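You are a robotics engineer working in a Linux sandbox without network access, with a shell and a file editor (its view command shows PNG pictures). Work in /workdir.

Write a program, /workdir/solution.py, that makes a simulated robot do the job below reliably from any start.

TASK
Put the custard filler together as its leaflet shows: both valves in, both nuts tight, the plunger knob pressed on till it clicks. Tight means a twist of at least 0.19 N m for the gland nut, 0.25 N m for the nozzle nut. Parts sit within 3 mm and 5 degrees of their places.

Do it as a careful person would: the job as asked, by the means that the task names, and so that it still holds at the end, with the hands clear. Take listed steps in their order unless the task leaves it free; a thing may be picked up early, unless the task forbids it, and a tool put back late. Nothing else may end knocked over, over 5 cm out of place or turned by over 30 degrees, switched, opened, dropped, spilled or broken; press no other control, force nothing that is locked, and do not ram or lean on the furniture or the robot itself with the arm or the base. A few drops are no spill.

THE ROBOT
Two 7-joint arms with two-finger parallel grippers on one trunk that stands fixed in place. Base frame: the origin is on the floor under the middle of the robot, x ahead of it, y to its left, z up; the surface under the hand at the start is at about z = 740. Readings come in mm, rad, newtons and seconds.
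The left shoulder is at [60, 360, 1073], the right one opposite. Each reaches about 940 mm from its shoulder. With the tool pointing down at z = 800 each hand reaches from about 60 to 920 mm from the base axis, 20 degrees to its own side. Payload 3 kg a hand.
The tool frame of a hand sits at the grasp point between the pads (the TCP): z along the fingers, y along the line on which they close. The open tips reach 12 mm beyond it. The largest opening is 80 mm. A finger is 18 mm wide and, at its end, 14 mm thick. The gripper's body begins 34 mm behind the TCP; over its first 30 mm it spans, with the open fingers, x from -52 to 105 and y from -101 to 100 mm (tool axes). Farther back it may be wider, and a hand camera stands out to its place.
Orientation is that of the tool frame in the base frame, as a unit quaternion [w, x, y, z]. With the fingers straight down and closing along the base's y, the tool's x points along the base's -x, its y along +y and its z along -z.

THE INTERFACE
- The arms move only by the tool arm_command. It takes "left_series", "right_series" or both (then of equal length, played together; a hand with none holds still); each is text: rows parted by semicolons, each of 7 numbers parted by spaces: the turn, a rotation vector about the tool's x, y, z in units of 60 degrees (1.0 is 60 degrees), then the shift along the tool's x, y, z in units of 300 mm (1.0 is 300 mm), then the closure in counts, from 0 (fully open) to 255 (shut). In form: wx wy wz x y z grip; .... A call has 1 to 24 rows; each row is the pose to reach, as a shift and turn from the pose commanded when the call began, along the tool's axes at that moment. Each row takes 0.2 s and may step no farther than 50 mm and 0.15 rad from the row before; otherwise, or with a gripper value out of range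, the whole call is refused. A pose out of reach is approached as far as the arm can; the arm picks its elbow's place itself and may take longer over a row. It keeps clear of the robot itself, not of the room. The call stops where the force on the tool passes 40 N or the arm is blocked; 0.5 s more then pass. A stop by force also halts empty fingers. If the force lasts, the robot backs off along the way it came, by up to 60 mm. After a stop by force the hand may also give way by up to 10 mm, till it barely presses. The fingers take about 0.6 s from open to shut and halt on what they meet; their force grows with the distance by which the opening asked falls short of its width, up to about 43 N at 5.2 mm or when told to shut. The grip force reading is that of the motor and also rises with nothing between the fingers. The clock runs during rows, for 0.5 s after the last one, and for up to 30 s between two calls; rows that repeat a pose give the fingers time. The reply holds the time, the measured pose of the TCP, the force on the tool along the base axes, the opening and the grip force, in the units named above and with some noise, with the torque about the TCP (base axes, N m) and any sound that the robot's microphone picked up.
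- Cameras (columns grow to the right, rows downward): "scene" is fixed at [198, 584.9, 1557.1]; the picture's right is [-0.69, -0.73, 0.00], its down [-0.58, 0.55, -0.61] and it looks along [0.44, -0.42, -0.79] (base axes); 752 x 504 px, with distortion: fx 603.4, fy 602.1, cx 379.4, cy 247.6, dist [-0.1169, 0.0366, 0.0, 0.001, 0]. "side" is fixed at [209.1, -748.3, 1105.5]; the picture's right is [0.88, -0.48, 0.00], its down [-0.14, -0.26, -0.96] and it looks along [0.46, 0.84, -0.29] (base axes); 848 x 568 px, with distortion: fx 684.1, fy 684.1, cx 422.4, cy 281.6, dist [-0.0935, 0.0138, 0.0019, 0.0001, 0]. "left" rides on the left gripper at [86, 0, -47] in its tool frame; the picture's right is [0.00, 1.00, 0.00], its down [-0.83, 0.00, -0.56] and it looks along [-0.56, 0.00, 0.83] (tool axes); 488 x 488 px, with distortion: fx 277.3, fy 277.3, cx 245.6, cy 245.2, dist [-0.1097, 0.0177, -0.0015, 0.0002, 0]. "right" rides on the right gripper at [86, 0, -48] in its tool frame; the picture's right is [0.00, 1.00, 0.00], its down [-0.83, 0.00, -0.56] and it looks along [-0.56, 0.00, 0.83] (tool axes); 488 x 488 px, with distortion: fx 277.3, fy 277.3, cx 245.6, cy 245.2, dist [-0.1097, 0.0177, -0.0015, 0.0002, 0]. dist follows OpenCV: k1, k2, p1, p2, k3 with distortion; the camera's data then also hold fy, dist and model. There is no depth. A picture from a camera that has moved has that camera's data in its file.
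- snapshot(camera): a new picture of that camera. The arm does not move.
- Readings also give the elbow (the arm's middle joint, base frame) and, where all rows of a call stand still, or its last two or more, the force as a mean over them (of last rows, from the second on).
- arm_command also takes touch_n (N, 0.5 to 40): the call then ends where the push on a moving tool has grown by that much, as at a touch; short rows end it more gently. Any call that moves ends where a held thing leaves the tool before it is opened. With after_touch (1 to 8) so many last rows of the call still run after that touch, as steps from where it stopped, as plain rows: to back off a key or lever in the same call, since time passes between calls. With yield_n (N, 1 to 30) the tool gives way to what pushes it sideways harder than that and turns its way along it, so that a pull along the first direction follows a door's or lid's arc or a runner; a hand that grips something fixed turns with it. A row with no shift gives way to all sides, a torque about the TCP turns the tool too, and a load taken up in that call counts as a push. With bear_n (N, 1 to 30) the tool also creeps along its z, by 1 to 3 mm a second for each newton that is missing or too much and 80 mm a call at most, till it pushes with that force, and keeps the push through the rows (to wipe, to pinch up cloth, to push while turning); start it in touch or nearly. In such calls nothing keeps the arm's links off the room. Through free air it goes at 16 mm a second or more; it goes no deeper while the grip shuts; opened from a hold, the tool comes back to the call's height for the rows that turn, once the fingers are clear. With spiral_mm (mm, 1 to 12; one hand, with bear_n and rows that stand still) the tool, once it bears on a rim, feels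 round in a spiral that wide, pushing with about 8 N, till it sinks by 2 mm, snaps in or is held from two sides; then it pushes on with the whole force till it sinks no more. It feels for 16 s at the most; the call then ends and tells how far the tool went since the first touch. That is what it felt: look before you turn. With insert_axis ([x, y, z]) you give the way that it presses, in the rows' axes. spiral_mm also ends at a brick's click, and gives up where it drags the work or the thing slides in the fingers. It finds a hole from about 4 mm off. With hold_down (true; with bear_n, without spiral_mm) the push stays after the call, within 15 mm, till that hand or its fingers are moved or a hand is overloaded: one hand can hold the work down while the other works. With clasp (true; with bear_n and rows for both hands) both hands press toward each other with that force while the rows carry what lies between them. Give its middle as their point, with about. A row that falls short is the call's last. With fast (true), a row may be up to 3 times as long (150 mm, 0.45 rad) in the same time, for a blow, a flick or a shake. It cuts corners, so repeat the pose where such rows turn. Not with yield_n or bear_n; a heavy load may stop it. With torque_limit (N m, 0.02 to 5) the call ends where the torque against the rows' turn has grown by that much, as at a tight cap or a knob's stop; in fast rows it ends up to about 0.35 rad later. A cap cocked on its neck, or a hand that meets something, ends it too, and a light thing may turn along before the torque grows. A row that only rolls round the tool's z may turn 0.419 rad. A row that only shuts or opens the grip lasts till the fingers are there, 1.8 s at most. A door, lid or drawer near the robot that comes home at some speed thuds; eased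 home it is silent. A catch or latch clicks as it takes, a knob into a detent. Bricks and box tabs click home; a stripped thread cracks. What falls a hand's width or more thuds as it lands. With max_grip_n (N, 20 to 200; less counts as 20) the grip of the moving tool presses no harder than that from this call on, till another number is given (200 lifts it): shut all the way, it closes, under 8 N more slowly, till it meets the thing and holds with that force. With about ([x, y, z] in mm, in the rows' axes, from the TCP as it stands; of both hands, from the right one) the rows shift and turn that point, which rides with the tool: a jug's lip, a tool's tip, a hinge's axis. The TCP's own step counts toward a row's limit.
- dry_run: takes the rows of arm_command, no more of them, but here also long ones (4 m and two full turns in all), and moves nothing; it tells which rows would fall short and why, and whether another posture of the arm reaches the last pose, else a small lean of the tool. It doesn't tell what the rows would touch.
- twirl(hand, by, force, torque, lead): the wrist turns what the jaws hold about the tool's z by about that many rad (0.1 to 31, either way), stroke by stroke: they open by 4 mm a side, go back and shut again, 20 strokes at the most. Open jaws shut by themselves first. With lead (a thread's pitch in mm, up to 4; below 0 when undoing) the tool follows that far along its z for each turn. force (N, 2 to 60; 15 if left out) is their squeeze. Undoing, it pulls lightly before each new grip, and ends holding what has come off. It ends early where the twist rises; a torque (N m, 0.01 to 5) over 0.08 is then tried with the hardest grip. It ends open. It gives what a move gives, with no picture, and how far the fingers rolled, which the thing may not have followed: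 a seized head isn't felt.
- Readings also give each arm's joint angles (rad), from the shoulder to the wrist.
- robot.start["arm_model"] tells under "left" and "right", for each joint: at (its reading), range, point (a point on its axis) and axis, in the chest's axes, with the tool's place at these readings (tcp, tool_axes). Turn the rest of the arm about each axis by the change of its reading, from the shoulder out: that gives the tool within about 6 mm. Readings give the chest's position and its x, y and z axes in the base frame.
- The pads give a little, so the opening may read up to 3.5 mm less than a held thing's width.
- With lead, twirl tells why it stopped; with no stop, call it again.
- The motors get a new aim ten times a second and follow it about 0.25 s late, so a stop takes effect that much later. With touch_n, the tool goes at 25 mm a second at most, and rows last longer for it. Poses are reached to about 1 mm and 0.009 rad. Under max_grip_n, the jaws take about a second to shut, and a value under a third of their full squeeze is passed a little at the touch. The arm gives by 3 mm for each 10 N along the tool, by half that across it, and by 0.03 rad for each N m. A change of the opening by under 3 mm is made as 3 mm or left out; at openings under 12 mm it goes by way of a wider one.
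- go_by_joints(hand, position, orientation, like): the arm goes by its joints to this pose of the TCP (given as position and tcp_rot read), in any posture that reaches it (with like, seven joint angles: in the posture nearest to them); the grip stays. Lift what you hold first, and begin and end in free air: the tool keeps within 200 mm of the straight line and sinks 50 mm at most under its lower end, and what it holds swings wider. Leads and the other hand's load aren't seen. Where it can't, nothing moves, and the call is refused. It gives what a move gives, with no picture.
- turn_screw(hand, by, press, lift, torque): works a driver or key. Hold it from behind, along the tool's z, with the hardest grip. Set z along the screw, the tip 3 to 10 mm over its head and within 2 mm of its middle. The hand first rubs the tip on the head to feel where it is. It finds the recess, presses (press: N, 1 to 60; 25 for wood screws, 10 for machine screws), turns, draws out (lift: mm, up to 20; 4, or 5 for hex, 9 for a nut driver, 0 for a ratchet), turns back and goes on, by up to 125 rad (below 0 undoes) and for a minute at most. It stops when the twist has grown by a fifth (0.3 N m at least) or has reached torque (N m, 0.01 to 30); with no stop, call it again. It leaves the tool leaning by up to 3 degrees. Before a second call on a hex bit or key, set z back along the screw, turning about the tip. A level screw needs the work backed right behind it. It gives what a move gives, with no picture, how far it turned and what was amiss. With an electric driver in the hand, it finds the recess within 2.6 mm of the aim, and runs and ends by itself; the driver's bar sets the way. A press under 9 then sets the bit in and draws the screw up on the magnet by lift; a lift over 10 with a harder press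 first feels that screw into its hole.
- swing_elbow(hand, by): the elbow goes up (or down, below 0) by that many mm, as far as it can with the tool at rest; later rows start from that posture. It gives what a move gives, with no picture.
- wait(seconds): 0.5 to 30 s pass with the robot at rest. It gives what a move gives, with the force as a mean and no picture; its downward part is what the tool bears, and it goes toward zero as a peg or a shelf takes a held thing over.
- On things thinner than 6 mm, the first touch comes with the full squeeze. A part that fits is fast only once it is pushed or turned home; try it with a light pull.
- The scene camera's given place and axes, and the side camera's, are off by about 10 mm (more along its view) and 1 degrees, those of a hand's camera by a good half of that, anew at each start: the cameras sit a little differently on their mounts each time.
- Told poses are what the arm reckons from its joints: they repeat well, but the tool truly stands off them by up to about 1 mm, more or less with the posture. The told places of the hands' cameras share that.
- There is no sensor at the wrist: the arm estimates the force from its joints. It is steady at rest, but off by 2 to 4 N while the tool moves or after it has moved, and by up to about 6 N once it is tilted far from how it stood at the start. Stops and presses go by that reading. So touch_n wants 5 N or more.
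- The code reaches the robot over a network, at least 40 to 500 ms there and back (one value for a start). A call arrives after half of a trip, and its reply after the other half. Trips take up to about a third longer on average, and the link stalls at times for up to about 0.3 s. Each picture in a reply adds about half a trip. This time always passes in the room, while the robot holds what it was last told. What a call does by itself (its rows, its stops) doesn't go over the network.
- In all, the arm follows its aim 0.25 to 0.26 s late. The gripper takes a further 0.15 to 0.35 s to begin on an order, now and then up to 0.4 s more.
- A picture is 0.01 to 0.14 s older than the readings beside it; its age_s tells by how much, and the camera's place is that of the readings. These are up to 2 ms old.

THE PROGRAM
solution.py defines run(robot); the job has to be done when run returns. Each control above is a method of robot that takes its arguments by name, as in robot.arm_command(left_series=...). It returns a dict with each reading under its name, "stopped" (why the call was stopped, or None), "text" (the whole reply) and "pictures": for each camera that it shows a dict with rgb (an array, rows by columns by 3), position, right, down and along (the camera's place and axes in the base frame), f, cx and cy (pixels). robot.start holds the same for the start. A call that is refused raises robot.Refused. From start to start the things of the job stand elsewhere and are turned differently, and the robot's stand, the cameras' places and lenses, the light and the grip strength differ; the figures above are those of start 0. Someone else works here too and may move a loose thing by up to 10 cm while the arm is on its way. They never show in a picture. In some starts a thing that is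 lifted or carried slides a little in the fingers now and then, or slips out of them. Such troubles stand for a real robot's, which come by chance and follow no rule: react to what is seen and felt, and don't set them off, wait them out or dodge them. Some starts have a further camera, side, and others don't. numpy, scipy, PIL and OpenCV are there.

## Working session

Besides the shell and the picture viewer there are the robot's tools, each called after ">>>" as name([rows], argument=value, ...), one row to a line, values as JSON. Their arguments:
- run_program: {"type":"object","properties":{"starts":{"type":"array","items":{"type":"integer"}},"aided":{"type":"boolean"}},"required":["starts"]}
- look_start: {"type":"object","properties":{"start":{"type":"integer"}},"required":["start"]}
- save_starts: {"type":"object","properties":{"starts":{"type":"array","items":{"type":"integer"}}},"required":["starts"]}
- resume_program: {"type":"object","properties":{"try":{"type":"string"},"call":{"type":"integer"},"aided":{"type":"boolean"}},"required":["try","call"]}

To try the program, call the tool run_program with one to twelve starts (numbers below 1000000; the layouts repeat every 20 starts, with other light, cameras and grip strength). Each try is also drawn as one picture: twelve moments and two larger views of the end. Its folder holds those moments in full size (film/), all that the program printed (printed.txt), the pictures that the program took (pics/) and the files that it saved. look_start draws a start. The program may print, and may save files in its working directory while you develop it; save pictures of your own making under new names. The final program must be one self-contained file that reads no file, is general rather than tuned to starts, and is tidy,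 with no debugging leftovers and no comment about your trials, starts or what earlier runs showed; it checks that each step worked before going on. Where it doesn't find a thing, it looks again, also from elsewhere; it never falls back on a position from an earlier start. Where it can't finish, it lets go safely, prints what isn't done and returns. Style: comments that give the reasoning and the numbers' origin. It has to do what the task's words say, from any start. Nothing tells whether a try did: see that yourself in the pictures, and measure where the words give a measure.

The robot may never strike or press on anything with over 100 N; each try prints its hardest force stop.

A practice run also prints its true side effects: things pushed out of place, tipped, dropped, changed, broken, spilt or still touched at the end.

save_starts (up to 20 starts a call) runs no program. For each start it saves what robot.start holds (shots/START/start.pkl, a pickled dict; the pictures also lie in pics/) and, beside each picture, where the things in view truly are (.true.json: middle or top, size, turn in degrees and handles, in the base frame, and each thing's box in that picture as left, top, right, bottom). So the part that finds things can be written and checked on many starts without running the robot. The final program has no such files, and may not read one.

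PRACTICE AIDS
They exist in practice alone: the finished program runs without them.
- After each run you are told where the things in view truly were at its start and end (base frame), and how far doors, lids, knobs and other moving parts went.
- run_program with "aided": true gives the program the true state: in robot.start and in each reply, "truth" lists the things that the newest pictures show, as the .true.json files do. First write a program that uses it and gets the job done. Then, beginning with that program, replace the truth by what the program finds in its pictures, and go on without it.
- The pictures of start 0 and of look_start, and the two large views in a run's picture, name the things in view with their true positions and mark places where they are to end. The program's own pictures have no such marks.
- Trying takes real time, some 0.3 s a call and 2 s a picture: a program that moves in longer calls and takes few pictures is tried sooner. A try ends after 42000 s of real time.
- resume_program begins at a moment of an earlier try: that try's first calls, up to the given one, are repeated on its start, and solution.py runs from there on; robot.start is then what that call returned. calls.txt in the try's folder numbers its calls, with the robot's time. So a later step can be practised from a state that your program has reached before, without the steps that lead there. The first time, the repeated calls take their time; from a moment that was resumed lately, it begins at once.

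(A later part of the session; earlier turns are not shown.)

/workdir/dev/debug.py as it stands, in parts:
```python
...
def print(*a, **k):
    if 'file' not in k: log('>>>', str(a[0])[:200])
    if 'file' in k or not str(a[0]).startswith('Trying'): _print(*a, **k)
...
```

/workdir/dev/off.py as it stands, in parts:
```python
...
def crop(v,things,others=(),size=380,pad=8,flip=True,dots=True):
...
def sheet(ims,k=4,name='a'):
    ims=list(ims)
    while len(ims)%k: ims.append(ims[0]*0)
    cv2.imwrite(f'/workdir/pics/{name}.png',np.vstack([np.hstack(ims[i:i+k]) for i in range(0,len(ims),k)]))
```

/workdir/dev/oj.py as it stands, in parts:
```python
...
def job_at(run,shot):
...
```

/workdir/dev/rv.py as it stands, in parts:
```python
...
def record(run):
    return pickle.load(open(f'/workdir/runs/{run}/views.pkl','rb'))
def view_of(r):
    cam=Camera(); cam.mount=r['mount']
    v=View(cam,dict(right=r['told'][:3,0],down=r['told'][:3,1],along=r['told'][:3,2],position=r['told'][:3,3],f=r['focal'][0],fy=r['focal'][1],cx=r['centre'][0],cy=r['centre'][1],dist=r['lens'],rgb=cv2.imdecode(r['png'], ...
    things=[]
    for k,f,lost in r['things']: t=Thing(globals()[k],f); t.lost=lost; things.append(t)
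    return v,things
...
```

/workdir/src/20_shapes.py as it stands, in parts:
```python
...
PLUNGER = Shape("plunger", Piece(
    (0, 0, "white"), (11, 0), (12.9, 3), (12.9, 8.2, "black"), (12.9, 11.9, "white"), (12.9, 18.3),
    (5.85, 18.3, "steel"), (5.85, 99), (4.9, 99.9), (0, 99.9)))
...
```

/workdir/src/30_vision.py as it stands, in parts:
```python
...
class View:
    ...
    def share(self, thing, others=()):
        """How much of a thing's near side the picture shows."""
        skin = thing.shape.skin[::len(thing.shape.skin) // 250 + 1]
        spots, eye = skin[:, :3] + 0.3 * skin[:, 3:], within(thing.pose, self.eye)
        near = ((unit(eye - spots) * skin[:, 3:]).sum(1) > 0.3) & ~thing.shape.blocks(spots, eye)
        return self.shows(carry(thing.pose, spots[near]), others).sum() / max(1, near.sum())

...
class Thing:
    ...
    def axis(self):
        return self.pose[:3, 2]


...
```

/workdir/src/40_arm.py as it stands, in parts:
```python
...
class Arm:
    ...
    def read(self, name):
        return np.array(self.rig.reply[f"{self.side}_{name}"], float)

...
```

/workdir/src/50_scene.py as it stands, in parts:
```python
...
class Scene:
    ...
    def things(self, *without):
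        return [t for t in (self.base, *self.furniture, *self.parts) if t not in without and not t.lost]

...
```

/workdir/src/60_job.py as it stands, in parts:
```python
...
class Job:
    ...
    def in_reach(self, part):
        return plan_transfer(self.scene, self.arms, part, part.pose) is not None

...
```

```bash
cd /workdir && cat src/60_job.py
```

```text
# ---------------------------------------------------------------- the job

INLET, BARREL, OUTLET = -82.0, 0.0, 82.0  # along the base
THREAD_LEAD = 2.0

# A part goes in at a port. Heights are those of its foot above the table: rest is where it stops
# under a light push, and home where it ends. It may be let go from drops mm above its rest.
Step = collections.namedtuple("Step", "shape port rest home push drops finish", defaults=((0,), None))
STEPS = (
    Step(VALVE, INLET, 48.3, 48.3, 20, (0, 3, 6, 9), "press"),
    Step(VALVE, OUTLET, 48.3, 48.3, 20, (0, 3, 6, 9), "press"),
    Step(NOZZLE, OUTLET, 63.6, 63.6, 10),
    Step(NOZZLE_NUT, OUTLET, 66.5, 60.5, 8, (0, 3, 6, 9), "screw"),
    Step(PLUNGER, BARREL, 48.3, 48.3, 12, (0, 4, 8)),
    Step(GLAND_NUT, BARREL, 107.4, 101.5, 8, (0, 3), "screw"),
    Step(COLLAR, BARREL, 118.5, 118.5, 8, (0, 3, 6)),
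    Step(KNOB, BARREL, 134.7, 133.7, 10, (0,), "press"),
    Step(HOPPER, INLET, 49.7, 49.7, 18),
    Step(LID, INLET, 174.5, 174.5, 16))
TWIST = 0.42  # N m; the larger twist asked for is 0.25, and the reading is off by up to 0.15

# Camera places (x, y to the arm's side), headings (to that side) and pitches that cover the table.
SURVEY = ((560, 500, -90, -25), (720, 400, -150, -25), (600, 280, -90, -25), (690, 90, -130, -25),
          (480, 100, -40, -20), (480, 330, 0, -10))
SURVEY_HEIGHT = 1100.0  # the fingertips then pass over the leaflet, the tallest thing
CAMERA_PLACE, CAMERA_LOOK = np.array([86, 0, -47.0]), unit([-0.563, 0, 0.826])  # in the tool frame
ATTEMPTS = 16


def lookout(place, distance, heading, pitch):
    """The tool pose at which the camera looks at a place from a distance."""
    axes = tool_axes(heading, pitch)
    return pose(place - axes @ (CAMERA_PLACE + distance * CAMERA_LOOK), axes)


def believable(thing, views=6):
    """Whether a match is good enough. Bright steel mirrors the table and never matches as well as paint."""
    return thing.match > (0.45 if thing.shape in (NOZZLE, PLUNGER) else 0.55) * views / (views + 0.3)


def apart(one, other, at=(0, 0, 0)):
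    """The distance between two poses at a point of theirs, and the angle between their z axes."""
    return np.linalg.norm(carry(one, at) - carry(other, at)), math.acos(min(1, one[:3, 2] @ other[:3, 2]))


class Job:
    def __init__(self, robot):
        self.rig, self.scene = Rig(robot), None
        self.arms = self.rig.arms
        self.done, self.set_aside = [], []
        self.rest = None  # where the part in hand is to be put down, if not in its seat
        self.turned = collections.defaultdict(float)  # how far each nut has been screwed on

    # ---- getting about

    def travel(self, arm, goal, descend=True):
        """Go up, across at the lowest height that is safe, and down to the goal (or stay up there)."""
        for other in self.arms:
            if other is not arm and not other.parked:
                self.park(other)
        self.cross(arm, goal, descend)
        arm.parked = False

    def park(self, arm):
        self.cross(arm, pose((470, 540 * arm.sign, 1070), tool_axes(0)))
        arm.parked = True

    def cross(self, arm, goal, descend=True):
        start = arm.aim = arm.pose
        for height in np.arange(max(start[2, 3], goal[2, 3]), 1160, 10):
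            first, last = (arm.drawn_in(shifted(frame, UP * (height - frame[2, 3])), np.inf) for frame in (start, goal))
            across = arm.course(first, last)
            if self.scene is None or self.scene.passable(arm, np.array([first, *across])):
                break
        else:
            raise Trouble("there is no clear way")
        if apart(start, first)[0] > 1:
            arm.sweep(arm.line(start, first, 20))
        arm.sweep(across)
        if descend and apart(last, goal)[0] > 1:
            arm.sweep(arm.line(last, goal, 20))

    # ---- looking

    def survey(self):
        views = []
        for arm in self.arms:
            for x, y, heading, pitch in SURVEY:
                place = np.array([x, y * arm.sign, SURVEY_HEIGHT])
                with contextlib.suppress(Trouble):
                    self.travel(arm, lookout(place, 0, heading * arm.sign * DEG, pitch * DEG))
                views.append(arm.look())
        return views

    def look_round(self, arm, place, distance):
        """Up to three views of a place, from well apart and from above all that may stand there."""
        frames = np.array([lookout(place, distance + back, heading * DEG, pitch * DEG) for back in (0, 50)
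                           for heading in range(0, 360, 15) for pitch in (3, -12, -25)])
        gaps = self.scene.gaps(frames, arm.boxes(), self.scene.obstacles(place, np.inf))
        costs = self.scene.strain(arm, frames) + np.where((gaps > 25) & (frames[:, 2, 3] > TABLE + 195), 0, np.inf)
        costs += (frames[:, 2, 3] - TABLE) / 100
        views = []
        while len(views) < 3 and np.isfinite(costs.min()):
            frame = frames[costs.argmin()]
            between = np.abs(wrap(tool_angles(frames)[:, 0] - tool_angles(frame)[0]))
            costs += np.where(between < 25 * DEG, np.inf, 3 * ramp(between, 110 * DEG, 25 * DEG))
            with contextlib.suppress(Trouble):
                self.travel(arm, frame)
                views.append(arm.look())
        return views

    def take_stock(self):
        """Find everything. The base, seen from all round, also tells how the cameras sit."""
        cameras = [arm.camera for arm in self.arms]
        for _ in range(3):
            for camera in cameras:
                camera.mount = np.eye(4)
            views = self.survey()
            self.scene = Scene(views, cameras)
            for arm in reversed(self.arms):
                views += self.look_round(arm, self.scene.base.middle, 235)
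            self.scene = Scene(views, cameras)
            if believable(self.scene.base):
                break
        else:
            raise Trouble("the filler's base was not found")
        # Plain colours first: once known, they no longer pass for the harder, grey parts.
        for shape in (LID, KNOB, NOZZLE_NUT, COLLAR, VALVE, VALVE, HOPPER, GLAND_NUT, PLUNGER, NOZZLE):
            part = search(shape, views, self.scene.things(), self.scene.area)
            part.lost = not believable(part)
            self.scene.parts.append(part)

    def find_again(self, thing):
        """Look for a thing round its last place, then all over the table."""
        scene, place = self.scene, np.r_[thing.middle[:2], TABLE + 20]
        thing.lost, views = True, []
        for arm in sorted(self.arms, key=lambda arm: arm.parked - arm.sign * place[1] / 150):
            if len(views) < 2 and not arm.load:
                views += self.look_round(arm, place, 270)
        for reach in (200, np.inf):
            if thing is scene.base:
                found = find_base(views, [t for t in scene.things() if t not in scene.mounted])
            else:
                area = np.maximum(scene.area, 0.6 * scene.top) * (np.linalg.norm(PLAN - place * (1, 1, 0), axis=2) < reach)
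                found = search(thing.shape, views, scene.things(), area, (0, 10, 21, 48))
            if believable(found, min(len(views), 6)):
                scene.move(thing, found.pose)
                thing.lost = False
                return
            views += self.survey() if reach < np.inf else []
        raise Trouble(f"the {thing.shape.name} is nowhere to be seen")

    def follow(self, thing, view):
        """Fit a resting thing afresh in a new picture; it is lost if the picture does not bear it out."""
        others = self.scene.things(thing)
        if view.share(thing, others) < 0.25:
            return
        found = Thing(thing.shape, thing.pose)
        shifts = np.array(list(itertools.product(range(-6, 7), range(-6, 7), [0])))
        match = likeness(found, [view], others, shifts) - 0.01 * np.linalg.norm(shifts, axis=1)
        found.pose = shifted(found.pose, shifts[match.argmax()])
        slack = (3, 3, 0.05, 0.0005, 0.0005, 0.05) if thing is self.scene.base else (3, 3, 0.1, 0.003, 0.003, 0.003)
        refine(found, [view], others, slack, (5, 3, 2, 2))
        found.match = likeness(found, [view], others)[0]
        if not believable(found, view.share(found, others)):
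            thing.lost = True
            raise Trouble(f"the {thing.shape.name} is not where it was")
        self.scene.move(thing, found.pose)

    def follow_load(self, arm, view):
        """Fit the pose of the part in the fingers, which may have slid or turned between the pads."""
        part, others, axes = arm.load, self.scene.things(arm.load), arm.pose[:3, :3]
        pivot = UP * within(arm.held, PAD_MIDDLE)[2]
        steady = Thing(part.shape, part.pose)
        refine(steady, [view], others, (0.2, 0.1, 0.1, 0.002, 0.004, 0.002), (3, 2, 2), axes, pivot)
        guesses = []
        shifts = np.array(list(itertools.product(range(-6, 7, 2), [0], range(-6, 15, 2)))) @ axes.T
        for tilt in np.arange(-20, 21, 5) * DEG:
            guess = Thing(part.shape, arm.pose @ pose(PAD_MIDDLE, turn((0, tilt, 0))) @ pose(-PAD_MIDDLE) @ arm.held)
            match = likeness(guess, [view], others, shifts)
            guesses.append((match.max(), shifted(guess.pose, shifts[match.argmax()])))
        slid = [Thing(part.shape, frame) for _, frame in sorted(guesses, key=lambda guess: -guess[0])[:2]]
        for guess in slid:
            refine(guess, [view], others, (3, 0.1, 3, 0.002, 0.1, 0.002), (5, 3, 2, 2), axes, pivot)
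        for guess in (steady, *slid):
            guess.match = likeness(guess, [view], others)[0]
        # One picture tells depth poorly, so a slide is believed only if it fits clearly better.
        best = max(steady, *slid, key=lambda guess: guess.match + 0.07 * (guess is steady))
        self.note('hyp', [round(g.match, 2) for g in (steady, *slid)])
        part.pose, part.match, arm.held = best.pose, best.match, inverse(arm.pose) @ best.pose

    # ---- handling

    def seat(self, step, height):
        return self.scene.base.pose @ pose((step.port, 0, height))

    def pick(self, part, plan):
        arm, planned = plan.arm, part.pose
        self.travel(arm, shifted(plan.frame, UP * 85), descend=False)
        arm.set_opening(plan.opening)
        for lift in (35, 0):
            self.follow(part, arm.look())
            if apart(part.pose, planned, part.shape.middle)[0] > 4:
                raise Trouble(f"the {part.shape.name} has shifted")
            goal = part.pose @ inverse(planned) @ plan.frame
            if arm.creep(shifted(goal, UP * max(lift, 6)), 5.0):
                raise Trouble("the hand touched something on its way down")
        arm.settle(shifted(goal, UP * 6))
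        if arm.creep(goal, 1.5):
            arm.rise(1.5)
        arm.set_opening(0)
        if not -5 < arm.width - plan.grasp.width < 2:
            width, part.lost = arm.width, True
            arm.set_opening(plan.opening)
            raise Trouble(f"the fingers closed to {width:.0f} mm on the {part.shape.name}")
        # The pads centre the part between them and set its axis in their plane.
        held = inverse(arm.pose) @ goal @ inverse(plan.grasp.pose)
        arm.held = shifted(inverse(plan.grasp.pose), (held[:3, 3] - inverse(plan.grasp.pose)[:3, 3]) * (1, 0, 1))
        arm.load, arm.load_width = part, arm.width

    def aim(self, arm, target, drops=(0,)):
        """The best pose for the load at a target, given how it sits in the fingers, and the drop."""
        site, tool = Site(self.scene, arm, arm.load, target, drops), inverse(arm.held)
        cost, frame, drop = site.best(tool, arm.load_width + RELEASE_PLAY + 1, site.strains([tool])[0])
        return None if frame is None else (frame @ arm.held, drop)

    def let_go(self, arm):
        part = arm.load
        arm.set_opening(arm.load_width + RELEASE_PLAY + 1)
        arm.rise(max(55, part.pose[2, 3] + part.shape.height + 30 - arm.pose[2, 3]))

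    def insert(self, arm, step, target, drop):
        """Line the load up over its port, lower it until it rests, and let go."""
        scene, part = self.scene, arm.load
        target = inverse(scene.base.pose) @ target
        entry = scene.obstacles(self.seat(step, 0)[:3, 3], 31, part)[:, 2].max() - TABLE - step.rest

        def tool(lift):
            return scene.base.pose @ shifted(target, UP * lift) @ inverse(arm.held)

        self.travel(arm, tool(entry + 35), descend=False)
        planned = tool(0)
        for lift in (entry + 12, entry + 4):
            view = arm.look()
            self.follow(scene.base, view)
            self.follow_load(arm, view)
            shift, tilt = apart(tool(0), planned)
            if shift > 4 or tilt > 4 * DEG:
                raise Trouble(f"the {part.shape.name} is not held as planned")
            if arm.creep(tool(lift), 4.0):
                raise Trouble(f"the {part.shape.name} touched something above its place")
        # The picture tells least about the part's place along the pads, so that is where to feel about.
        along = unit(np.cross(UP, arm.pose[:3, 1]))
        for aside in (0, 2.5, -2.5, 5, -5):
            arm.settle(shifted(tool(entry + 4), aside * along))
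            short = arm.bear(tool(drop or -3)[2, 3], step.push if aside == 0 else 8) - tool(drop)[2, 3]
            self.note("short", round(short, 1), "drop", drop, "aside", aside)
            if short < (18 - drop if part.shape is VALVE else 2.5):
                break
            arm.rise(tool(entry + 4)[2, 3] - arm.aim[2, 3], 4)
        else:
            raise Trouble(f"the {part.shape.name} does not go in")
        self.let_go(arm)
        part.pose = self.seat(step, step.rest)
        scene.mounted.append(part)
        view = arm.look()
        self.note("seen", view.shot, part.shape.name, "share %.2f" % view.share(part, scene.things(part)),
                  "match %.2f" % likeness(part, [view], scene.things(part))[0])

    def set_down(self, arm, target):
        part = arm.load

        def tool(lift):
            return shifted(target, UP * lift) @ inverse(arm.held)

        self.travel(arm, tool(40), descend=False)
        self.follow_load(arm, arm.look())
        if arm.creep(tool(6), 4.0):
            raise Trouble(f"the {part.shape.name} touched something above the table")
        arm.settle(tool(6))
        arm.bear(tool(-2)[2, 3], 5)
        self.let_go(arm)
        part.lost = True

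    def press(self, part, step):
        """Push a part home with the shut fingertips. The knob is home once it has clicked."""
        def clicked():
            return part.shape is KNOB and any("snap" in sound or "click" in sound for sound in self.rig.sounds)

        tools = []
        for lean in LEANS[np.abs(LEANS) < 35 * DEG]:
            axes = tool_axes(0, lean)
            tools.append(pose(UP * part.shape.height - axes @ (9 * np.sign(lean), 0, 12.1), axes))
        options = []
        for arm in self.arms:
            site = Site(self.scene, arm, part, self.seat(step, step.home))
            for rank, (tool, strains) in enumerate(zip(tools, site.strains(tools))):
                cost, frame, _ = site.best(tool, 0, strains)
                options.append((cost + 0.3 * rank + arm.parked, arm, frame))
        _, arm, frame = min(options, key=lambda option: option[0])
        if frame is None:
            raise Trouble(f"the {part.shape.name} is out of reach")
        frame = inverse(self.scene.base.pose) @ frame
        self.travel(arm, shifted(self.scene.base.pose @ frame, UP * 45), descend=False)
        self.follow(self.scene.base, arm.look())
        arm.set_opening(0)
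        frame = self.scene.base.pose @ frame
        if not arm.creep(shifted(frame, UP * 8), 4.0):
            arm.settle(shifted(frame, UP * 8))
        short = arm.bear(frame[2, 3] - 4, 36 if part.shape is KNOB else 30, clicked) - frame[2, 3]
        self.note("pressed", round(short, 1), self.rig.sounds)
        arm.rise(60)
        if abs(short) > 2.2 or part.shape is KNOB and not clicked():
            raise Trouble(f"the {part.shape.name} has not gone home")
        return True

    def screw(self, nut, step):
        """Turn a nut down in strokes, by a turn at the most. Returns whether it is tight.

        It is once the twist has stopped the hand, and stops it again at once after a new grip.
        """
        plan = plan_strokes(self.scene, self.arms, nut, self.seat(step, step.home))
        if plan is None:
            raise Trouble(f"there is no room to turn the {nut.shape.name}")
        arm, way, first, span = plan
        opening, pause = way.width + RELEASE_PLAY, self.turned[nut] + 2 * math.pi
        thread = (step.rest - step.home) / THREAD_LEAD * 2 * math.pi

        def tool(angle, sink=0.0):
            left = max(0, thread - self.turned[nut] - angle) * THREAD_LEAD / (2 * math.pi)
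            return self.seat(step, step.home + left - sink) @ pose(axes=turn(UP * (first - angle))) @ way.pose

        self.travel(arm, shifted(tool(0), UP * 60), descend=False)
        arm.set_opening(opening)
        self.follow(self.scene.base, arm.look())
        if arm.creep(tool(0)):
            raise Trouble("the hand touched something on its way down")
        stops = 0
        while stops < 2 and (stops or self.turned[nut] < pause):
            arm.settle(tool(0))
            arm.set_opening(0)
            before, width = arm.pose, arm.width
            if abs(width - way.width) > 3:
                arm.set_opening(opening)
                raise Trouble(f"the fingers closed to {width:.0f} mm on the {nut.shape.name}")
            # Slowly near the thread's end: the stop comes late, and the base turns along till then.
            angles = [0.0]
            while angles[-1] < span:
                near = self.turned[nut] + angles[-1] > thread - 0.4
                angles.append(min(span, angles[-1] + (0.035 if near else 0.12)))
            stop = arm.play([tool(angle, 0.5) for angle in (*angles[1:], span)], torque_limit=TWIST)
            angle = -rotvec(arm.pose[:3, :3] @ before[:3, :3].T)[2]
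            self.note("stroke", round((self.turned[nut] + angle) / DEG), round(angle / DEG), "stop" if stop else "",
                      width, arm.read("contact_force"), arm.read("torque")[2])
            stops = (stops + 1 if angle < 15 * DEG else 1) if stop else 0
            arm.set_opening(opening)
            self.turned[nut] += angle
            if stops < 2:
                back = np.linspace(angle, 0, math.ceil(abs(angle) / 0.11) + 1)[1:]
                arm.play([spun(tool(0), self.seat(step, 0)[:3, 3], -k) for k in (*back, 0)])
        arm.rise(70)
        nut.pose = tool(0) @ inverse(way.pose)
        if stops == 2 and self.turned[nut] < thread - 1:
            raise Trouble(f"the {nut.shape.name} binds on its thread")
        if stops < 2 and self.turned[nut] > thread + 3 * math.pi:
            raise Trouble(f"the {nut.shape.name} does not get tight")
        return stops == 2

    def note(self, *words):
        pass

    # ---- the steps

    def route(self, part, step):
        """A grasp that takes a part to its seat, or else to a place on the table from which one does."""
        seat = self.seat(step, step.rest)
        plan = plan_transfer(self.scene, self.arms, part, seat, step.drops)
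        if plan:
            return plan, None
        for rest in self.resting_places(part) if self.in_reach(part) else ():
            plan = plan_transfer(self.scene, self.arms, part, rest)
            with self.scene.supposing(part, rest):
                if plan and plan_transfer(self.scene, self.arms, part, seat, step.drops):
                    return plan, rest
        return None

    def in_reach(self, part):
        return plan_transfer(self.scene, self.arms, part, part.pose) is not None

    def plan(self, part, step):
        """Which part to take next, how, and where to rest it: the step's own, or one in its way."""
        scene = self.scene
        route = self.route(part, step)
        if route:
            return part, *route
        loose = [other for other in scene.things(part, *scene.mounted) if other in scene.parts]
        for other in sorted(loose, key=lambda other: np.linalg.norm(other.middle - part.middle) - other.shape.height):
            with scene.supposing(other, shifted(other.pose, -UP * 500)):
                if not self.in_reach(part):
                    continue
            for rest in self.resting_places(other, (0,)):
                plan = plan_transfer(scene, self.arms, other, rest)
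                with scene.supposing(other, rest):
                    if plan and self.route(part, step):
                        return other, plan, rest
        raise Trouble(f"no grasp takes the {part.shape.name} to its place")

    def resting_places(self, part, tilts=None):
        spots = self.scene.free_spots(np.array([580, 0.3 * part.middle[1]]))
        for tilt, spot in itertools.product(tilts or sorted({0, LYING.get(part.shape, 0)}), spots):
            for heading in (90, -90, 45, -45, 0) if tilt else (0,):
                axes = turn(UP * heading * DEG) @ turn([0, tilt * DEG, 0])
                middle = (axes @ part.shape.middle) * (1, 1, 0)
                yield pose(spot - middle - UP * (part.shape.hull @ axes[2]).min(), axes)

    def advance(self, part, step):
        """Do the next thing that a step needs. Returns whether the step is done."""
        scene = self.scene
        if scene.base.lost:
            self.find_again(scene.base)
        if part in scene.mounted:
            if step.finish and not getattr(self, step.finish)(part, step):
                return False
            part.pose = self.seat(step, step.home)
            return True
        arm = next((arm for arm in self.arms if arm.load), None)
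        if arm is None:
            for thing in scene.parts:
                if thing.lost and (thing is part or thing in self.set_aside):
                    self.find_again(thing)
            taken, plan, self.rest = self.plan(part, step)
            self.set_aside += [taken] * (taken is not part)
            self.pick(taken, plan)
            arm = plan.arm
        aim = self.rest is None and self.aim(arm, self.seat(step, step.rest), step.drops)
        if aim:
            self.insert(arm, step, *aim)
            return False
        for rest in itertools.chain([self.rest] * (self.rest is not None), self.resting_places(arm.load)):
            aim = self.aim(arm, rest)
            if aim:
                self.set_down(arm, aim[0])
                return False
        raise Trouble(f"there is nowhere to put the {arm.load.shape.name}")

    def assemble(self):
        self.take_stock()
        for step in STEPS:
            # Of the two valves, each port takes the one on its own side.
            side = self.seat(step, 0)[1, 3] - self.scene.base.pose[1, 3]
            part = max((p for p in self.scene.parts if p.shape is step.shape and p not in self.scene.mounted),
                       key=lambda p: side * p.middle[1])
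            for _ in range(ATTEMPTS):
                try:
                    if self.advance(part, step):
                        break
                except Trouble as trouble:
                    print(f"Trying again: {trouble}.")
            else:
                raise Trouble(f"the {step.shape.name} could not be fitted")
            self.done.append(step)


def run(robot):
    job = Job(robot)
    try:
        job.assemble()
    except Trouble as trouble:
        print(f"Not finished: {trouble}.")
    for arm in job.arms:
        job.park(arm)
```

```bash
cd /workdir && cat dev/debug.py dev/res.py dev/oj.py dev/rv.py brief.py
```

```text
# ================= development only
import pickle, time, traceback
np.set_printoptions(suppress=True, precision=1, linewidth=200)
LOG = open('log.txt', 'w', buffering=1)
RECORD = []
TRUE_NAMES = {'poppet valve': VALVE, 'pump plunger': PLUNGER, 'dose collar': COLLAR, 'filling nozzle': NOZZLE, 'custard hopper': HOPPER, 'hopper lid': LID,
              'gland nut': GLAND_NUT, 'plunger knob': KNOB, 'nozzle nut': NOZZLE_NUT, 'filler pump base': BASE}
KEY = {id(v): k for k, v in list(globals().items()) if isinstance(v, Shape)}
STATE = dict(job=None, truth=[], shot=0)
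def log(*a):
    j = STATE['job']; print('%6.1f' % float(j.rig.reply['clock']), *a, file=LOG)
def tilt_of(f): return math.degrees(math.acos(np.clip(f[2, 2], -1, 1)))
def err(thing):
    c = [t for t in STATE['truth'] if TRUE_NAMES.get(t['name']) is thing.shape and 'centre' in t]
    if not c: return ''
    t = min(c, key=lambda t: np.linalg.norm(thing.middle - t['centre']))
    return 'err %s tilt %.1f/%s' % (thing.middle - t['centre'], tilt_of(thing.pose), t.get('tilt'))
class Spy:
    def __init__(s, robot): s._r = robot; s.start = robot.start; s.Refused = robot.Refused; s.n = 0
    def __getattr__(s, name):
        f = getattr(s._r, name)
        def call(**k):
            r = f(**k); s.n += 1
            if 'truth' in r and name == 'snapshot': STATE['truth'] = r['truth']
            if name == 'arm_command':
                side = 'left' if 'left_series' in k else 'right'
                if 'trace' in STATE: STATE['trace'].append((r[side + '_position'][2], r[side + '_contact_force'][2], np.hypot(*r[side + '_contact_force'][:2])))
                heard = [l for l in r['text'].splitlines() if l.startswith('heard')]
                if (r['stopped'] and 'torque' not in r['stopped'] and not ('trace' in STATE and 'changed by' in r['stopped'])) or heard:
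                    log('   call', s.n, side, (r['stopped'] or '').split(';')[0].replace('the force on the tool changed by as much as was asked','touch').replace('stopped in ','').replace(' (%s hand)' % side,''), heard or '', np.array(r[side + '_position']), 'F', np.array(r[side + '_contact_force']), 'w', r[side + '_width'])
            return r
        return call
def patch(cls, name):
    def deco(f):
        old = getattr(cls, name); setattr(cls, name, lambda *a, **k: f(old, *a, **k))
    return deco
@patch(Arm, 'look')
def _(old, arm):
    v = old(arm); j = STATE['job']; sc = j.scene; STATE['shot'] += 1; v.shot = STATE['shot']
    enc = lambda t: (KEY[id(t.shape)], t.pose.copy(), t.lost)
    RECORD.append(dict(side=arm.side, told=v.told, focal=v.focal, centre=v.centre, lens=v.lens, tool=v.tool, width=v.width, mount=arm.camera.mount.copy(), truth=STATE['truth'],
                       png=cv2.imencode('.png', v.rgb)[1], things=[enc(t) for t in (sc.base, *sc.furniture, *sc.parts)] if sc else [], call=j.rig.robot.n,
                       load=sc.parts.index(arm.load) + 6 if arm.load else None))
    return v
@patch(Job, 'take_stock')
def _(old, j):
    old(j); log('stock cpu %.0f' % time.process_time(), ' '.join('%s %.2f' % (t.shape.name, t.match) for t in [j.scene.base] + j.scene.parts))
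    d = j.scene; enc = lambda t: (KEY[id(t.shape)], t.pose)
    pickle.dump(dict(base=enc(d.base), furniture=[enc(t) for t in d.furniture], parts=[enc(t) for t in d.parts], top=d.top, covered=d.covered, cloth=d.cloth, area=d.area, mounts=[a.camera.mount for a in j.arms]), open('scene.pkl', 'wb'))
@patch(Job, 'follow')
def _(old, j, thing, view):
    b = thing.pose
    try: return old(j, thing, view)
    finally: log('  follow #%d' % view.shot, thing.shape.name, 'moved', thing.middle - carry(b, thing.shape.middle), 'share %.2f match %.2f' % (view.share(thing, j.scene.things(thing)), likeness(thing, [view], j.scene.things(thing))[0]), err(thing))
@patch(Job, 'follow_load')
def _(old, j, arm, view):
    b = arm.held; r = old(j, arm, view); m = arm.load.shape.middle
    log('  load #%d' % view.shot, 'moved', carry(arm.held, m) - carry(b, m), 'turn %.1f' % (rotvec(arm.held[:3, :3] @ b[:3, :3].T)[1] / DEG), 'match %.2f' % arm.load.match, err(arm.load)); return r
@patch(Job, 'pick')
def _(old, j, part, plan):
    log('PICK', part.shape.name, 'call', j.rig.robot.n, plan.arm.side, 'lean %.0f cost %.1f' % (plan.grasp.lean / DEG, plan.cost), 'at', part.middle, 'tilt %.0f' % tilt_of(part.pose), 'tool', tool_angles(plan.frame) / DEG, 'grip', plan.grasp.pose[:3, 3])
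    old(j, part, plan); log('  gripped width', plan.arm.width, 'force', plan.arm.read('finger_force'))
@patch(Job, 'let_go')
def _(old, j, arm, *a):
    log('  let go: foot', within(j.scene.base.pose, arm.load.pose[:3, 3]), 'F', arm.read('contact_force')); return old(j, arm, *a)
@patch(Arm, 'bear')
def _(old, arm, floor, *a):
    STATE['trace'] = []; r = old(arm, floor, *a); log('  bear', ' '.join('%.1f:%.0f/%.0f' % (z - floor, f, l) for z, f, l in (lambda t: t if len(t) < 9 else t[:4] + t[-5:])(STATE.pop('trace')))); return r
for name in ('insert', 'set_down', 'press', 'screw', 'find_again', 'hand_over', 'check', 'inspect'):
    if hasattr(Job, name):
        @patch(Job, name)
        def _(old, j, *a, name=name):
            t = next((x for x in a if isinstance(x, Thing)), None)
            log(name.upper(), t.shape.name if t else '', 'call', j.rig.robot.n); r = old(j, *a)
            if name == 'find_again': log('  found', t.middle, 'tilt %.0f' % tilt_of(t.pose), err(t))
            return r
Job.note = lambda j, *a: log('  ', *a)
_init = Job.__init__
def init(j, robot): _init(j, robot); STATE['job'] = j
Job.__init__ = init
_print = print
def print(*a, **k):
    if 'file' not in k: log('>>>', str(a[0])[:200])
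    if 'file' in k or not str(a[0]).startswith('Trying'): _print(*a, **k)
_run = run
def run(robot):
    try: _run(Spy(robot))
    except Exception: log(traceback.format_exc()); raise
    finally: log('end cpu %.0f' % time.process_time()); pickle.dump(RECORD, open('views.pkl', 'wb'))

# ---- resume harness
def restore(robot, folder, call, mounted=0):
    robot = Spy(robot)
    R = pickle.load(open(f'/workdir/runs/{folder}/views.pkl', 'rb')); d = pickle.load(open(f'/workdir/runs/{folder}/scene.pkl', 'rb'))
    if 'arm_model' not in robot.start:
        robot.start = dict(robot.start, arm_model=pickle.load(open('/workdir/data/s104.pkl', 'rb'))['model'])
    job = Job(robot); sc = job.scene = Scene.__new__(Scene)
    rec = [r for r in R if r['call'] >= call][0]
    things = [Thing(globals()[t[0]], t[1]) for t in rec['things']]
    sc.base, sc.furniture, sc.parts = things[0], things[1:6], things[6:]; sc.leaflet = sc.furniture[0]
    for k in ('top', 'covered', 'cloth', 'area'): setattr(sc, k, d[k])
    sc.mounted = [p for p in sc.parts if np.abs(within(sc.base.pose, p.pose[:3, 3])[1]) < 5 and np.abs(within(sc.base.pose, p.pose[:3, 3])[0]) < 90]
    for a, m in zip(job.arms, d['mounts']):
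        a.camera.mount = m; a.opening = a.width; a.parked = abs(a.pose[1, 3]) > 530 and a.pose[2, 3] > 1060
    robot.n = call
    return job
def true(job, name, cam='scene'):
    r = job.rig.robot.snapshot(camera=cam)
    return [(t['centre'], t['yaw'], t['tilt']) for t in r['truth'] if t['name'] == name]
# offline job at a recorded shot
exec(open('/workdir/dev/rv.py').read().split("if __name__")[0]); exec(open('/workdir/dev/t11.py').read().split("if __name__")[0].split("\n",2)[2])
def job_at(run,shot):
    R=record(run); r=R[shot-1]; job=Job(FakeRobot(104)); d=pickle.load(open(f'/workdir/runs/{run}/scene.pkl','rb'))
    v,things=view_of(r); sc=job.scene=Scene.__new__(Scene)
    sc.base, sc.furniture, sc.parts = things[0], things[1:6], things[6:]; sc.leaflet = sc.furniture[0]
    for k in ('top', 'covered', 'cloth', 'area'): setattr(sc, k, d[k])
    sc.mounted = [p for p in sc.parts if np.abs(within(sc.base.pose, p.pose[:3, 3])[1]) < 5 and np.abs(within(sc.base.pose, p.pose[:3, 3])[0]) < 90 and p.pose[2,3]>780]
    for arm in job.arms:
        f=r['tool'] if arm.side==r['side'] else pose((470,540*arm.sign,1070),tool_axes(0)); arm.parked=arm.side!=r['side']
        job.rig.reply.update({arm.side+'_position':f[:3,3],arm.side+'_tcp_rot':np.roll(Rotation.from_matrix(f[:3,:3]).as_quat(),1),arm.side+'_width':r['width'],arm.side+'_joint angles':arm.kinematics.solve(f[None])[0][0]}); arm.aim=f
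    return job,v,r
# draw recorded views: rv.py RUN shot shot ... (load or all things overlaid)
exec(open('/workdir/dev/off.py').read())
def record(run):
    return pickle.load(open(f'/workdir/runs/{run}/views.pkl','rb'))
def view_of(r):
    cam=Camera(); cam.mount=r['mount']
    v=View(cam,dict(right=r['told'][:3,0],down=r['told'][:3,1],along=r['told'][:3,2],position=r['told'][:3,3],f=r['focal'][0],fy=r['focal'][1],cx=r['centre'][0],cy=r['centre'][1],dist=r['lens'],rgb=cv2.imdecode(r['png'],1)),r['tool'],r['width'])
    things=[]
    for k,f,lost in r['things']: t=Thing(globals()[k],f); t.lost=lost; things.append(t)
    return v,things
if __name__=='__main__':
    R=record(sys.argv[1]); ims=[]
    for n in map(int,sys.argv[2:]):
        r=R[n-1]; v,things=view_of(r); show=[things[r['load']]] if r['load'] else [t for t in things if not t.lost and t.shape not in (BOARD,LEAFLET)]
        ims+=[crop(v,show,things,dots=False),crop(v,show,things)]
    sheet(ims,4)
# one-screen summary of run logs
import sys,re,glob
for pat in sys.argv[1:]:
  for d in sorted(glob.glob(f'/workdir/runs/{pat}*')):
    try: L=open(d+'/log.txt').read().splitlines()
    except OSError: continue
    print('==',d.split('/')[-1],L[-1][:40] if L else 'EMPTY'); last=None; n=0; out=[]
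    for l in L:
        t=l[7:].strip(); w=None
        if t.startswith('PICK'): m=re.match(r'PICK (.*) call \d+ (\w)\w+ lean (\S+)',t); w=f'| {m[1]} {m[2]}{m[3]}'
        elif t.startswith('>>>'): w=f'[{l[:7].strip()} '+t[4:].replace('Trying again: ','').replace('the ','')[:70]+']'
        elif t.startswith('short'): x=t.split(); w=f's{x[1]}'+(f'd{x[3]}' if x[3]!='0' else '')+(f'a{x[5]}' if len(x)>5 and x[5]!='0' else '')
        elif t.startswith('pressed'): w='p'+t.split()[1]
        elif t.startswith('stroke') and 'stop' in t: w='T'+t.split()[1]
        elif t.startswith('SET_DOWN'): w='DOWN'
        elif t.startswith('FIND_AGAIN'): w='FIND('+t.split()[1]+')'
        elif t.startswith('call') and ('limit' in t or 'blocked' in t): w='!!'+t[:60]
        elif t.startswith('call') and 'heard' in t and 'snap' not in t: w='!!'+t[t.index('heard'):][:20]
        elif t.startswith('load #'):
            m=re.search(r'moved \[(.*?)\] turn (\S+)',t); mv=[abs(float(x)) for x in m[1].split()]
            if max(mv)>1.2 or abs(float(m[2]))>1.2: w='slid'+t[5:9].strip()
        elif 'Traceback' in l or re.match(r'\w*Error',l): w=l[:150]
        if w is None: continue
        out.append(w)
    s=' '.join(out); print(s if len(s)<1100 else s[:800]+' ... '+s[-300:])
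```

```bash
cd /workdir && export OPENBLAS_NUM_THREADS=1 && python brief.py 025 && grep -n -A12 "PICK plunger\|no grasp" runs/025_start200/log.txt | head -40; head -3 runs/025_start200/log.txt; cat dev/t11.py dev/t13.py dev/off.py
```

```text
== 025_start17 1343.0 end cpu 83
| valve r0 !!heard: thud'] [550.  [167.5 valve slipped out of fingers.] FIND(valve) | valve l105 DOWN FIND(valve) | valve l58 s-0.3d9 p0.5 | valve r0 s-0.7 p0.2 | nozzle r0 s7.1 s1.1a2.5 | nozzle nut r-40 s0.7 T1072 T1088 T1108 T1108 | plunger r0 s-0.3 | gland nut l0 s0.0 T1086 T1092 | collar r0 [1096.7 collar is not where it was.] FIND(collar) | collar r0 s0.6 | knob r0 s0.8 p0.7 | hopper l0 s0.5 | lid r0 s0.6
== 025_start19 1292.6 end cpu 85
| valve r0 s0.4 p0.4 | valve r0 s-0.6 p-0.7 | nozzle r0 s0.8 | nozzle nut r-40 s0.7 T561 T1082 T1084 | plunger l0 s0.1 | gland nut r0 [759.0 gland nut is not where it was.] FIND(gland) | gland nut r0 s0.0 T1090 T1091 | collar r0 s-0.0 | knob r0 slid#69 s2.2 p0.2 | hopper l0 s0.5 | lid l0 s1.2
== 025_start200  641.4 end cpu 104
| valve r0 s-0.8 p-1.6 | valve r58 [241.2 right hand would fall short: row 2, 3, 4, 5, 6, 7, 8, 9, 10, 11, 12, 1] s7.4d9 p-0.7 | nozzle r0 s0.7 | nozzle nut r-40 s0.6 T1087 T1088 [599.6 no grasp takes plunger to its place.] [599.6 no grasp takes plunger to its place.] [599.6 no grasp takes plunger to its place.] [599.6 no grasp takes plunger to its place.] [599.6 no grasp takes plunger to its place.] [599.6 no grasp takes plunger to its place.] [599.6 no grasp takes plunger to its place.] [599.6 no grasp takes plunger to its place.] [599.6 no grasp takes plunger to its place.] [599.6 no grasp takes plunger to its place.] [599.6 no grasp takes plunger to its place.] [599.6 no grasp takes plunger to its place.] [599.6 no grasp takes plunger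 to its place.] [599.6 no grasp takes plunger to its place.] [599.6 no grasp takes plunger to its place.] [599.6 no grasp takes plunger to its place.] [599.6 Not finished: plunger could not be fitted.]
== 025_start201 2412.3 end cpu 120
| valve l0 s-1.1 p-0.2 | valve r30 [249.2 valve is not where it was.] FIND(valve) | valve r30 s-0.5d3 p0.7 | nozzle r30 s8.5 s3.1a2.5 s8.7a-2.5 s20.6a5 s9.0a-5 [462.0 nozzle does not go in.] slid#40 [464.7 nozzle is not held as planned.] s0.3 | nozzle nut r-40 !!heard: thud'] [ 657. [515.5 nozzle nut slipped out of fingers.] FIND(nozzle) | nozzle nut r-40 s1.1 T1082 T1085 | plunger l-105 DOWN [1751.1 plunger slipped out of fingers.] FIND(plunger) | plunger l-105 DOWN FIND(plunger) | plunger l-74 slid#70 s-0.5 | gland nut l0 s0.3 T1083 T1085 | collar r10 slid#83 [2180.6 collar is not held as planned.] s1.5 | knob r10 s1.5 p0.8 | hopper l0 s0.2 | lid l0 s0.4
== 025_start202 1187.3 end cpu 81
| valve l0 s-1.1 p-0.0 | valve l-105 DOWN FIND(valve) | valve l58 s2.2d9 !!call 233 left row 2: the force on the tool passed its limit  p0.2 | nozzle r0 s0.6 | nozzle nut r-40 s1.2 T1087 T1090 | plunger r0 s-0.2 | gland nut l0 s-0.2 T1090 T1091 | collar r74 s0.1 | knob r0 s0.7 p0.3 | hopper l0 s0.8 | lid l0 s0.7
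== 025_start214 2036.0 end cpu 314
| valve r0 s-0.3 p0.3 | hopper l0 DOWN FIND(hopper) | valve l-148 [341.5 valve has shifted.] | valve l-148 [355.4 valve is not where it was.] FIND(valve) | valve l-148 DOWN !!heard: thud'] [676.3 [415.9 valve slipped out of fingers.] FIND(valve) | valve l105 DOWN FIND(valve) | valve r105 DOWN [562.5 valve slipped out of fingers.] FIND(valve) | valve l0 s0.8 p1.2 | nozzle r30 s0.7 | nozzle nut r-30 !!heard: thud'] [624.2 [805.2 nozzle nut slipped out of fingers.] FIND(nozzle) | nozzle nut l-40 s1.0 T1098 T1104 | plunger l0 !!heard: thud'] [586.7 [1234.2 plunger slipped out of fingers.] FIND(plunger) | hopper r0 DOWN FIND(hopper) | plunger l90 DOWN FIND(plunger) | plunger r-74 [1482.9 plunger is not where it was.] FIND(plunger) | plunger r-74 [1529.8 plunger is not where it was.] FIND(plunge ... nger r-74 [1890.2 plunger is not where it was.] FIND(plunger) | plunger r-74 [1935.5 plunger is not where it was.] FIND(plunger) | plunger r-74 [1982.0 plunger is not where it was.] FIND(plunger) | plunger r-74 [2025.5 plunger is not where it was.] [2025.5 Not finished: plunger could not be fitted.]
92: 599.6 >>> Trying again: no grasp takes the plunger to its place.
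93: 599.6 >>> Trying again: no grasp takes the plunger to its place.
94: 599.6 >>> Trying again: no grasp takes the plunger to its place.
95: 599.6 >>> Trying again: no grasp takes the plunger to its place.
96: 599.6 >>> Trying again: no grasp takes the plunger to its place.
97: 599.6 >>> Trying again: no grasp takes the plunger to its place.
98: 599.6 >>> Trying again: no grasp takes the plunger to its place.
99: 599.6 >>> Trying again: no grasp takes the plunger to its place.
100: 599.6 >>> Trying again: no grasp takes the plunger to its place.
101: 599.6 >>> Trying again: no grasp takes the plunger to its place.
102: 599.6 >>> Trying again: no grasp takes the plunger to its place.
103: 599.6 >>> Trying again: no grasp takes the plunger to its place.
104: 599.6 >>> Trying again: no grasp takes the plunger to its place.
105: 599.6 >>> Trying again: no grasp takes the plunger to its place.
106: 599.6 >>> Trying again: no grasp takes the plunger to its place.
107: 599.6 >>> Trying again: no grasp takes the plunger to its place.
108- 599.6 >>> Not finished: the plunger could not be fitted.
109- 641.4 end cpu 104
  98.0 stock cpu 44 base 0.82 lid 0.72 knob 0.83 nozzle nut 0.89 collar 0.86 valve 0.75 valve 0.73 hopper 0.76 gland nut 0.72 plunger 0.49 nozzle 0.57
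  98.0 PICK valve call 88 right lean 0 cost 4.0 at [ 621.  -225.4  767.5] tilt 1 tool [40.6  0.5 -0.5] grip [ 0.   0.  37.6]
 139.6   follow #19 valve moved [ 0.  -0.1 -0. ] share 1.00 match 0.64 err [0.  0.5 0.5] tilt 0.7/0
# plan all steps on the cached scenes
exec(open('/workdir/dev/off.py').read())
class FakeRobot:
    def __init__(s,n): s.start=dict(arm_model=pickle.load(open(f'/workdir/data/s{n}.pkl','rb'))['model'],left_position=[0,0,0],right_position=[0,0,0],left_tcp_rot=[0,0,1,0],right_tcp_rot=[0,0,1,0],**{'chest position':[0,0,1073],'chest axes':np.eye(3)})
def job_of(s):
    job=Job(FakeRobot(s)); d=pickle.load(open(f'/workdir/data/scene{s}.pkl','rb')); sc=job.scene=Scene.__new__(Scene)
    dec=lambda t:Thing(globals()[t[0]],t[1])
    sc.base=dec(d['base']); sc.furniture=[dec(t) for t in d['furniture']]; sc.leaflet=sc.furniture[0]; sc.parts=[dec(t) for t in d['parts']]; sc.mounted=[]
    for k in ('top','covered','cloth','area'): setattr(sc,k,d[k])
    return job
def plan_all(s):
    job=job_of(s); sc=job.scene; out=[]; t0=time.process_time()
    for step in STEPS:
        side=job.seat(step,0)[1,3]-sc.base.pose[1,3]
        part=max((p for p in sc.parts if p.shape is step.shape and p not in sc.mounted),key=lambda p:side*p.middle[1])
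        tilt=round(math.acos(min(1,part.axis[2]))/DEG); w=(step.shape.name[:3] if step.shape is not NOZZLE_NUT else 'nut')+(f'^{tilt}' if tilt>4 else '')
        try:
            plan,rest=job.plan(part,step)
            if rest is not None: w+=f'[via {plan.arm.side[0]}{plan.grasp.lean/DEG:.0f} {rest[:2,3].round().astype(int).tolist()} z{rest[2,2]:.0f}]'; part.pose=rest; plan,rest=job.plan(part,step)
            arm=plan.arm; arm.load=part; arm.held=inverse(plan.grasp.pose); arm.load_width=plan.grasp.width-1
            aim=job.aim(arm,job.seat(step,step.rest),step.drops); arm.load=None
            w+=f':{arm.side[0]}{plan.grasp.lean/DEG:.0f}'+(f'/c{plan.cost:.0f}' if plan.cost>4 else '')+('/NOAIM' if not aim else f'/d{aim[1]}' if aim[1] else '')
        except Trouble: w+=':FAIL'
        part.pose=job.seat(step,step.home); sc.mounted.append(part)
        if step.finish=='screw':
            p=plan_strokes(sc,job.arms,part,part.pose); w+='(NOSTROKE)' if p is None else f'({p[0].side[0]}{p[1].lean/DEG:.0f},{p[3]/DEG:.0f})'
        out.append(w)
    print(s,' '.join(out),'t%.0f'%(time.process_time()-t0),flush=True)
if __name__=='__main__':
    for s in map(int,sys.argv[1:]): plan_all(s)
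exec(open('/workdir/dev/t11.py').read().split("if __name__")[0])
# top-down drawing of cached scenes
ims=[]
for s in map(int,sys.argv[1:]):
    job=job_of(s); sc=job.scene; im=np.full((480,840,3),255,np.uint8)
    px=lambda P:np.c_[(840-P[:,1])/2,(1200-P[:,0])/2].astype(int)
    for q in px(PLAN[sc.top>0][::3]): cv2.circle(im,tuple(map(int,q)),1,(200,225,240),-1)
    for q in px(sc.cloth): cv2.circle(im,tuple(map(int,q)),1,(150,150,150),-1)
    col=dict(red=(0,0,255),green=(0,160,0),blue=(255,0,0),yellow=(0,200,220),white=(170,170,170),black=(0,0,0),steel=(120,100,100),wood=(80,150,200))
    for t in sc.things():
        for q in px(carry(t.pose,t.shape.cloud)): cv2.circle(im,tuple(map(int,q)),0,col[t.shape.paints[0]],-1)
    cv2.putText(im,str(s),(10,30),0,1,(0,0,0)); ims.append(im[40:,60:780])
sheet(ims,2)
import glob,pickle,time,sys
for f in sorted(glob.glob('/workdir/src/[0-6]*.py')): exec(compile(open(f).read(),f,'exec'))
np.set_printoptions(suppress=True,precision=2,linewidth=200)
cv2.setNumThreads(1)
NAMES={'poppet valve':VALVE,'pump plunger':PLUNGER,'dose collar':COLLAR,'filling nozzle':NOZZLE,'custard hopper':HOPPER,'hopper lid':LID,'gland nut':GLAND_NUT,'plunger knob':KNOB,'nozzle nut':NOZZLE_NUT,'filler pump base':BASE}
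def load(s):
    d=pickle.load(open(f'/workdir/data/s{s}.pkl','rb')); cams={'left':Camera(),'right':Camera()}; views=[]
    for l in d['log']:
        p=dict(l['pic']); p['rgb']=cv2.imdecode(p['rgb'],1); v=View(cams[l['side']],p,l['pose'],l['width']); v.tag=l['tag']; v.side=l['side']; views.append(v)
    T=[]
    for t in d['truth']:
        if 'size' in t and not any(u['name']==t['name'] and np.linalg.norm(np.subtract(u['centre'],t['centre']))<5 for u in T): T.append(t)
    return cams,views,T
def crop(v,things,others=(),size=380,pad=8,flip=True,dots=True):
    E=[v.edges(t,[o for o in others if o is not t]) for t in things]
    uv=np.vstack([e[1] for e in E]) if E else np.zeros((0,2))
    if not len(uv): return np.zeros((size,size,3),np.uint8)
    o=(uv.min(0)+uv.max(0))/2; half=max(np.ptp(uv,axis=0).max()/2+pad,20); k=size/2/half
    A=np.array([[-k,0,size/2+k*o[0]],[0,-k,size/2+k*o[1]]]); im=cv2.warpAffine(v.rgb[:,:,::-1].copy(),A,(size,size),flags=cv2.INTER_CUBIC)
    if dots:
      for p,w in zip(np.c_[uv,np.ones(len(uv))]@A.T,np.concatenate([e[3] for e in E])): cv2.circle(im,(int(p[0]*16),int(p[1]*16)),12,(255,255,0) if w>.6 else (255,0,255),-1,cv2.LINE_AA,4)
    return im
def sheet(ims,k=4,name='a'):
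    ims=list(ims)
    while len(ims)%k: ims.append(ims[0]*0)
    cv2.imwrite(f'/workdir/pics/{name}.png',np.vstack([np.hstack(ims[i:i+k]) for i in range(0,len(ims),k)]))
```

```bash
cd /workdir && export OPENBLAS_NUM_THREADS=1 && cat > dev/t17.py <<'E'
exec(open('/workdir/dev/oj.py').read())
run='025_start200'
R=record(run); job,v,r=job_at(run,len(R)); sc=job.scene
for t in sc.things(): print(t.shape.name,t.middle,round(math.degrees(math.acos(min(1,t.axis[2])))),t in sc.mounted)
T={}
for r in R:
    for t in r['truth']:
        if 'plunger' in t['name'] and 'centre' in t: T[t['name']]=t
print(T)
pl=[p for p in sc.parts if p.shape is PLUNGER][0]
print(job.in_reach(pl))
ims=[]
for r in R[:18]:
    v,_=view_of(r); v.camera.mount=[x for x in R if x['side']==r['side']][-1]['mount']
    if v.share(pl)>0.5: ims+=[crop(v,[pl],sc.things(),size=300,pad=25)]
sheet(ims,4)
E
python dev/t17.py
```

```text
base [611.51  22.83 797.45] 0 False
leaflet [884.19 246.65 743.79] 62 False
board [ 604.93 -279.39  744.75] 0 False
ring [ 674.9  -209.36  752.33] 0 False
board [573.49 340.27 745.06] 0 False
ring [655.76 279.01 760.2 ] 0 False
lid [485.19 302.11 765.15] 1 False
knob [ 683.81 -352.41  767.06] 2 False
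nozzle nut [531.76  41.81 811.29] 0 True
collar [504.25 -93.87 748.53] 1 False
valve [691.29   3.84 806.04] 0 True
valve [531.75  41.82 806.26] 0 True
hopper [593.51 360.12 817.39] 0 False
gland nut [664.22 473.22 759.61] 1 False
plunger [1175.17 -592.91  748.25] 93 False
nozzle [531.8   41.8  843.56] 0 True
{'pump plunger': {'name': 'pump plunger', 'centre': [452.0, 414.0, 800.0], 'size': [26.0, 26.0, 100.0], 'yaw': -7.0, 'tilt': 0, 'foot_top_z': [750.0, 850.0]}, 'plunger knob': {'name': 'plunger knob', 'centre': [684.0, -353.0, 766.0], 'size': [44.0, 44.0, 33.0], 'yaw': 86.0, 'tilt': 0, 'foot_top_z': [750.0, 783.0]}}
FalseTraceback (most recent call last):
  File "/workdir/dev/t17.py", line 16, in <module>
    sheet(ims,4)
    ~~~~~^^^^^^^
  File "<string>", line 26, in sheet
    return _nx.concatenate(arrs, 0, dtype=dtype, casting=casting)
           ~~~~~~~~~~~~~~~^^^^^^^^^^^^^^^^^^^^^^^^^^^^^^^^^^^^^^^
ValueError: need at least one array to concatenate
```

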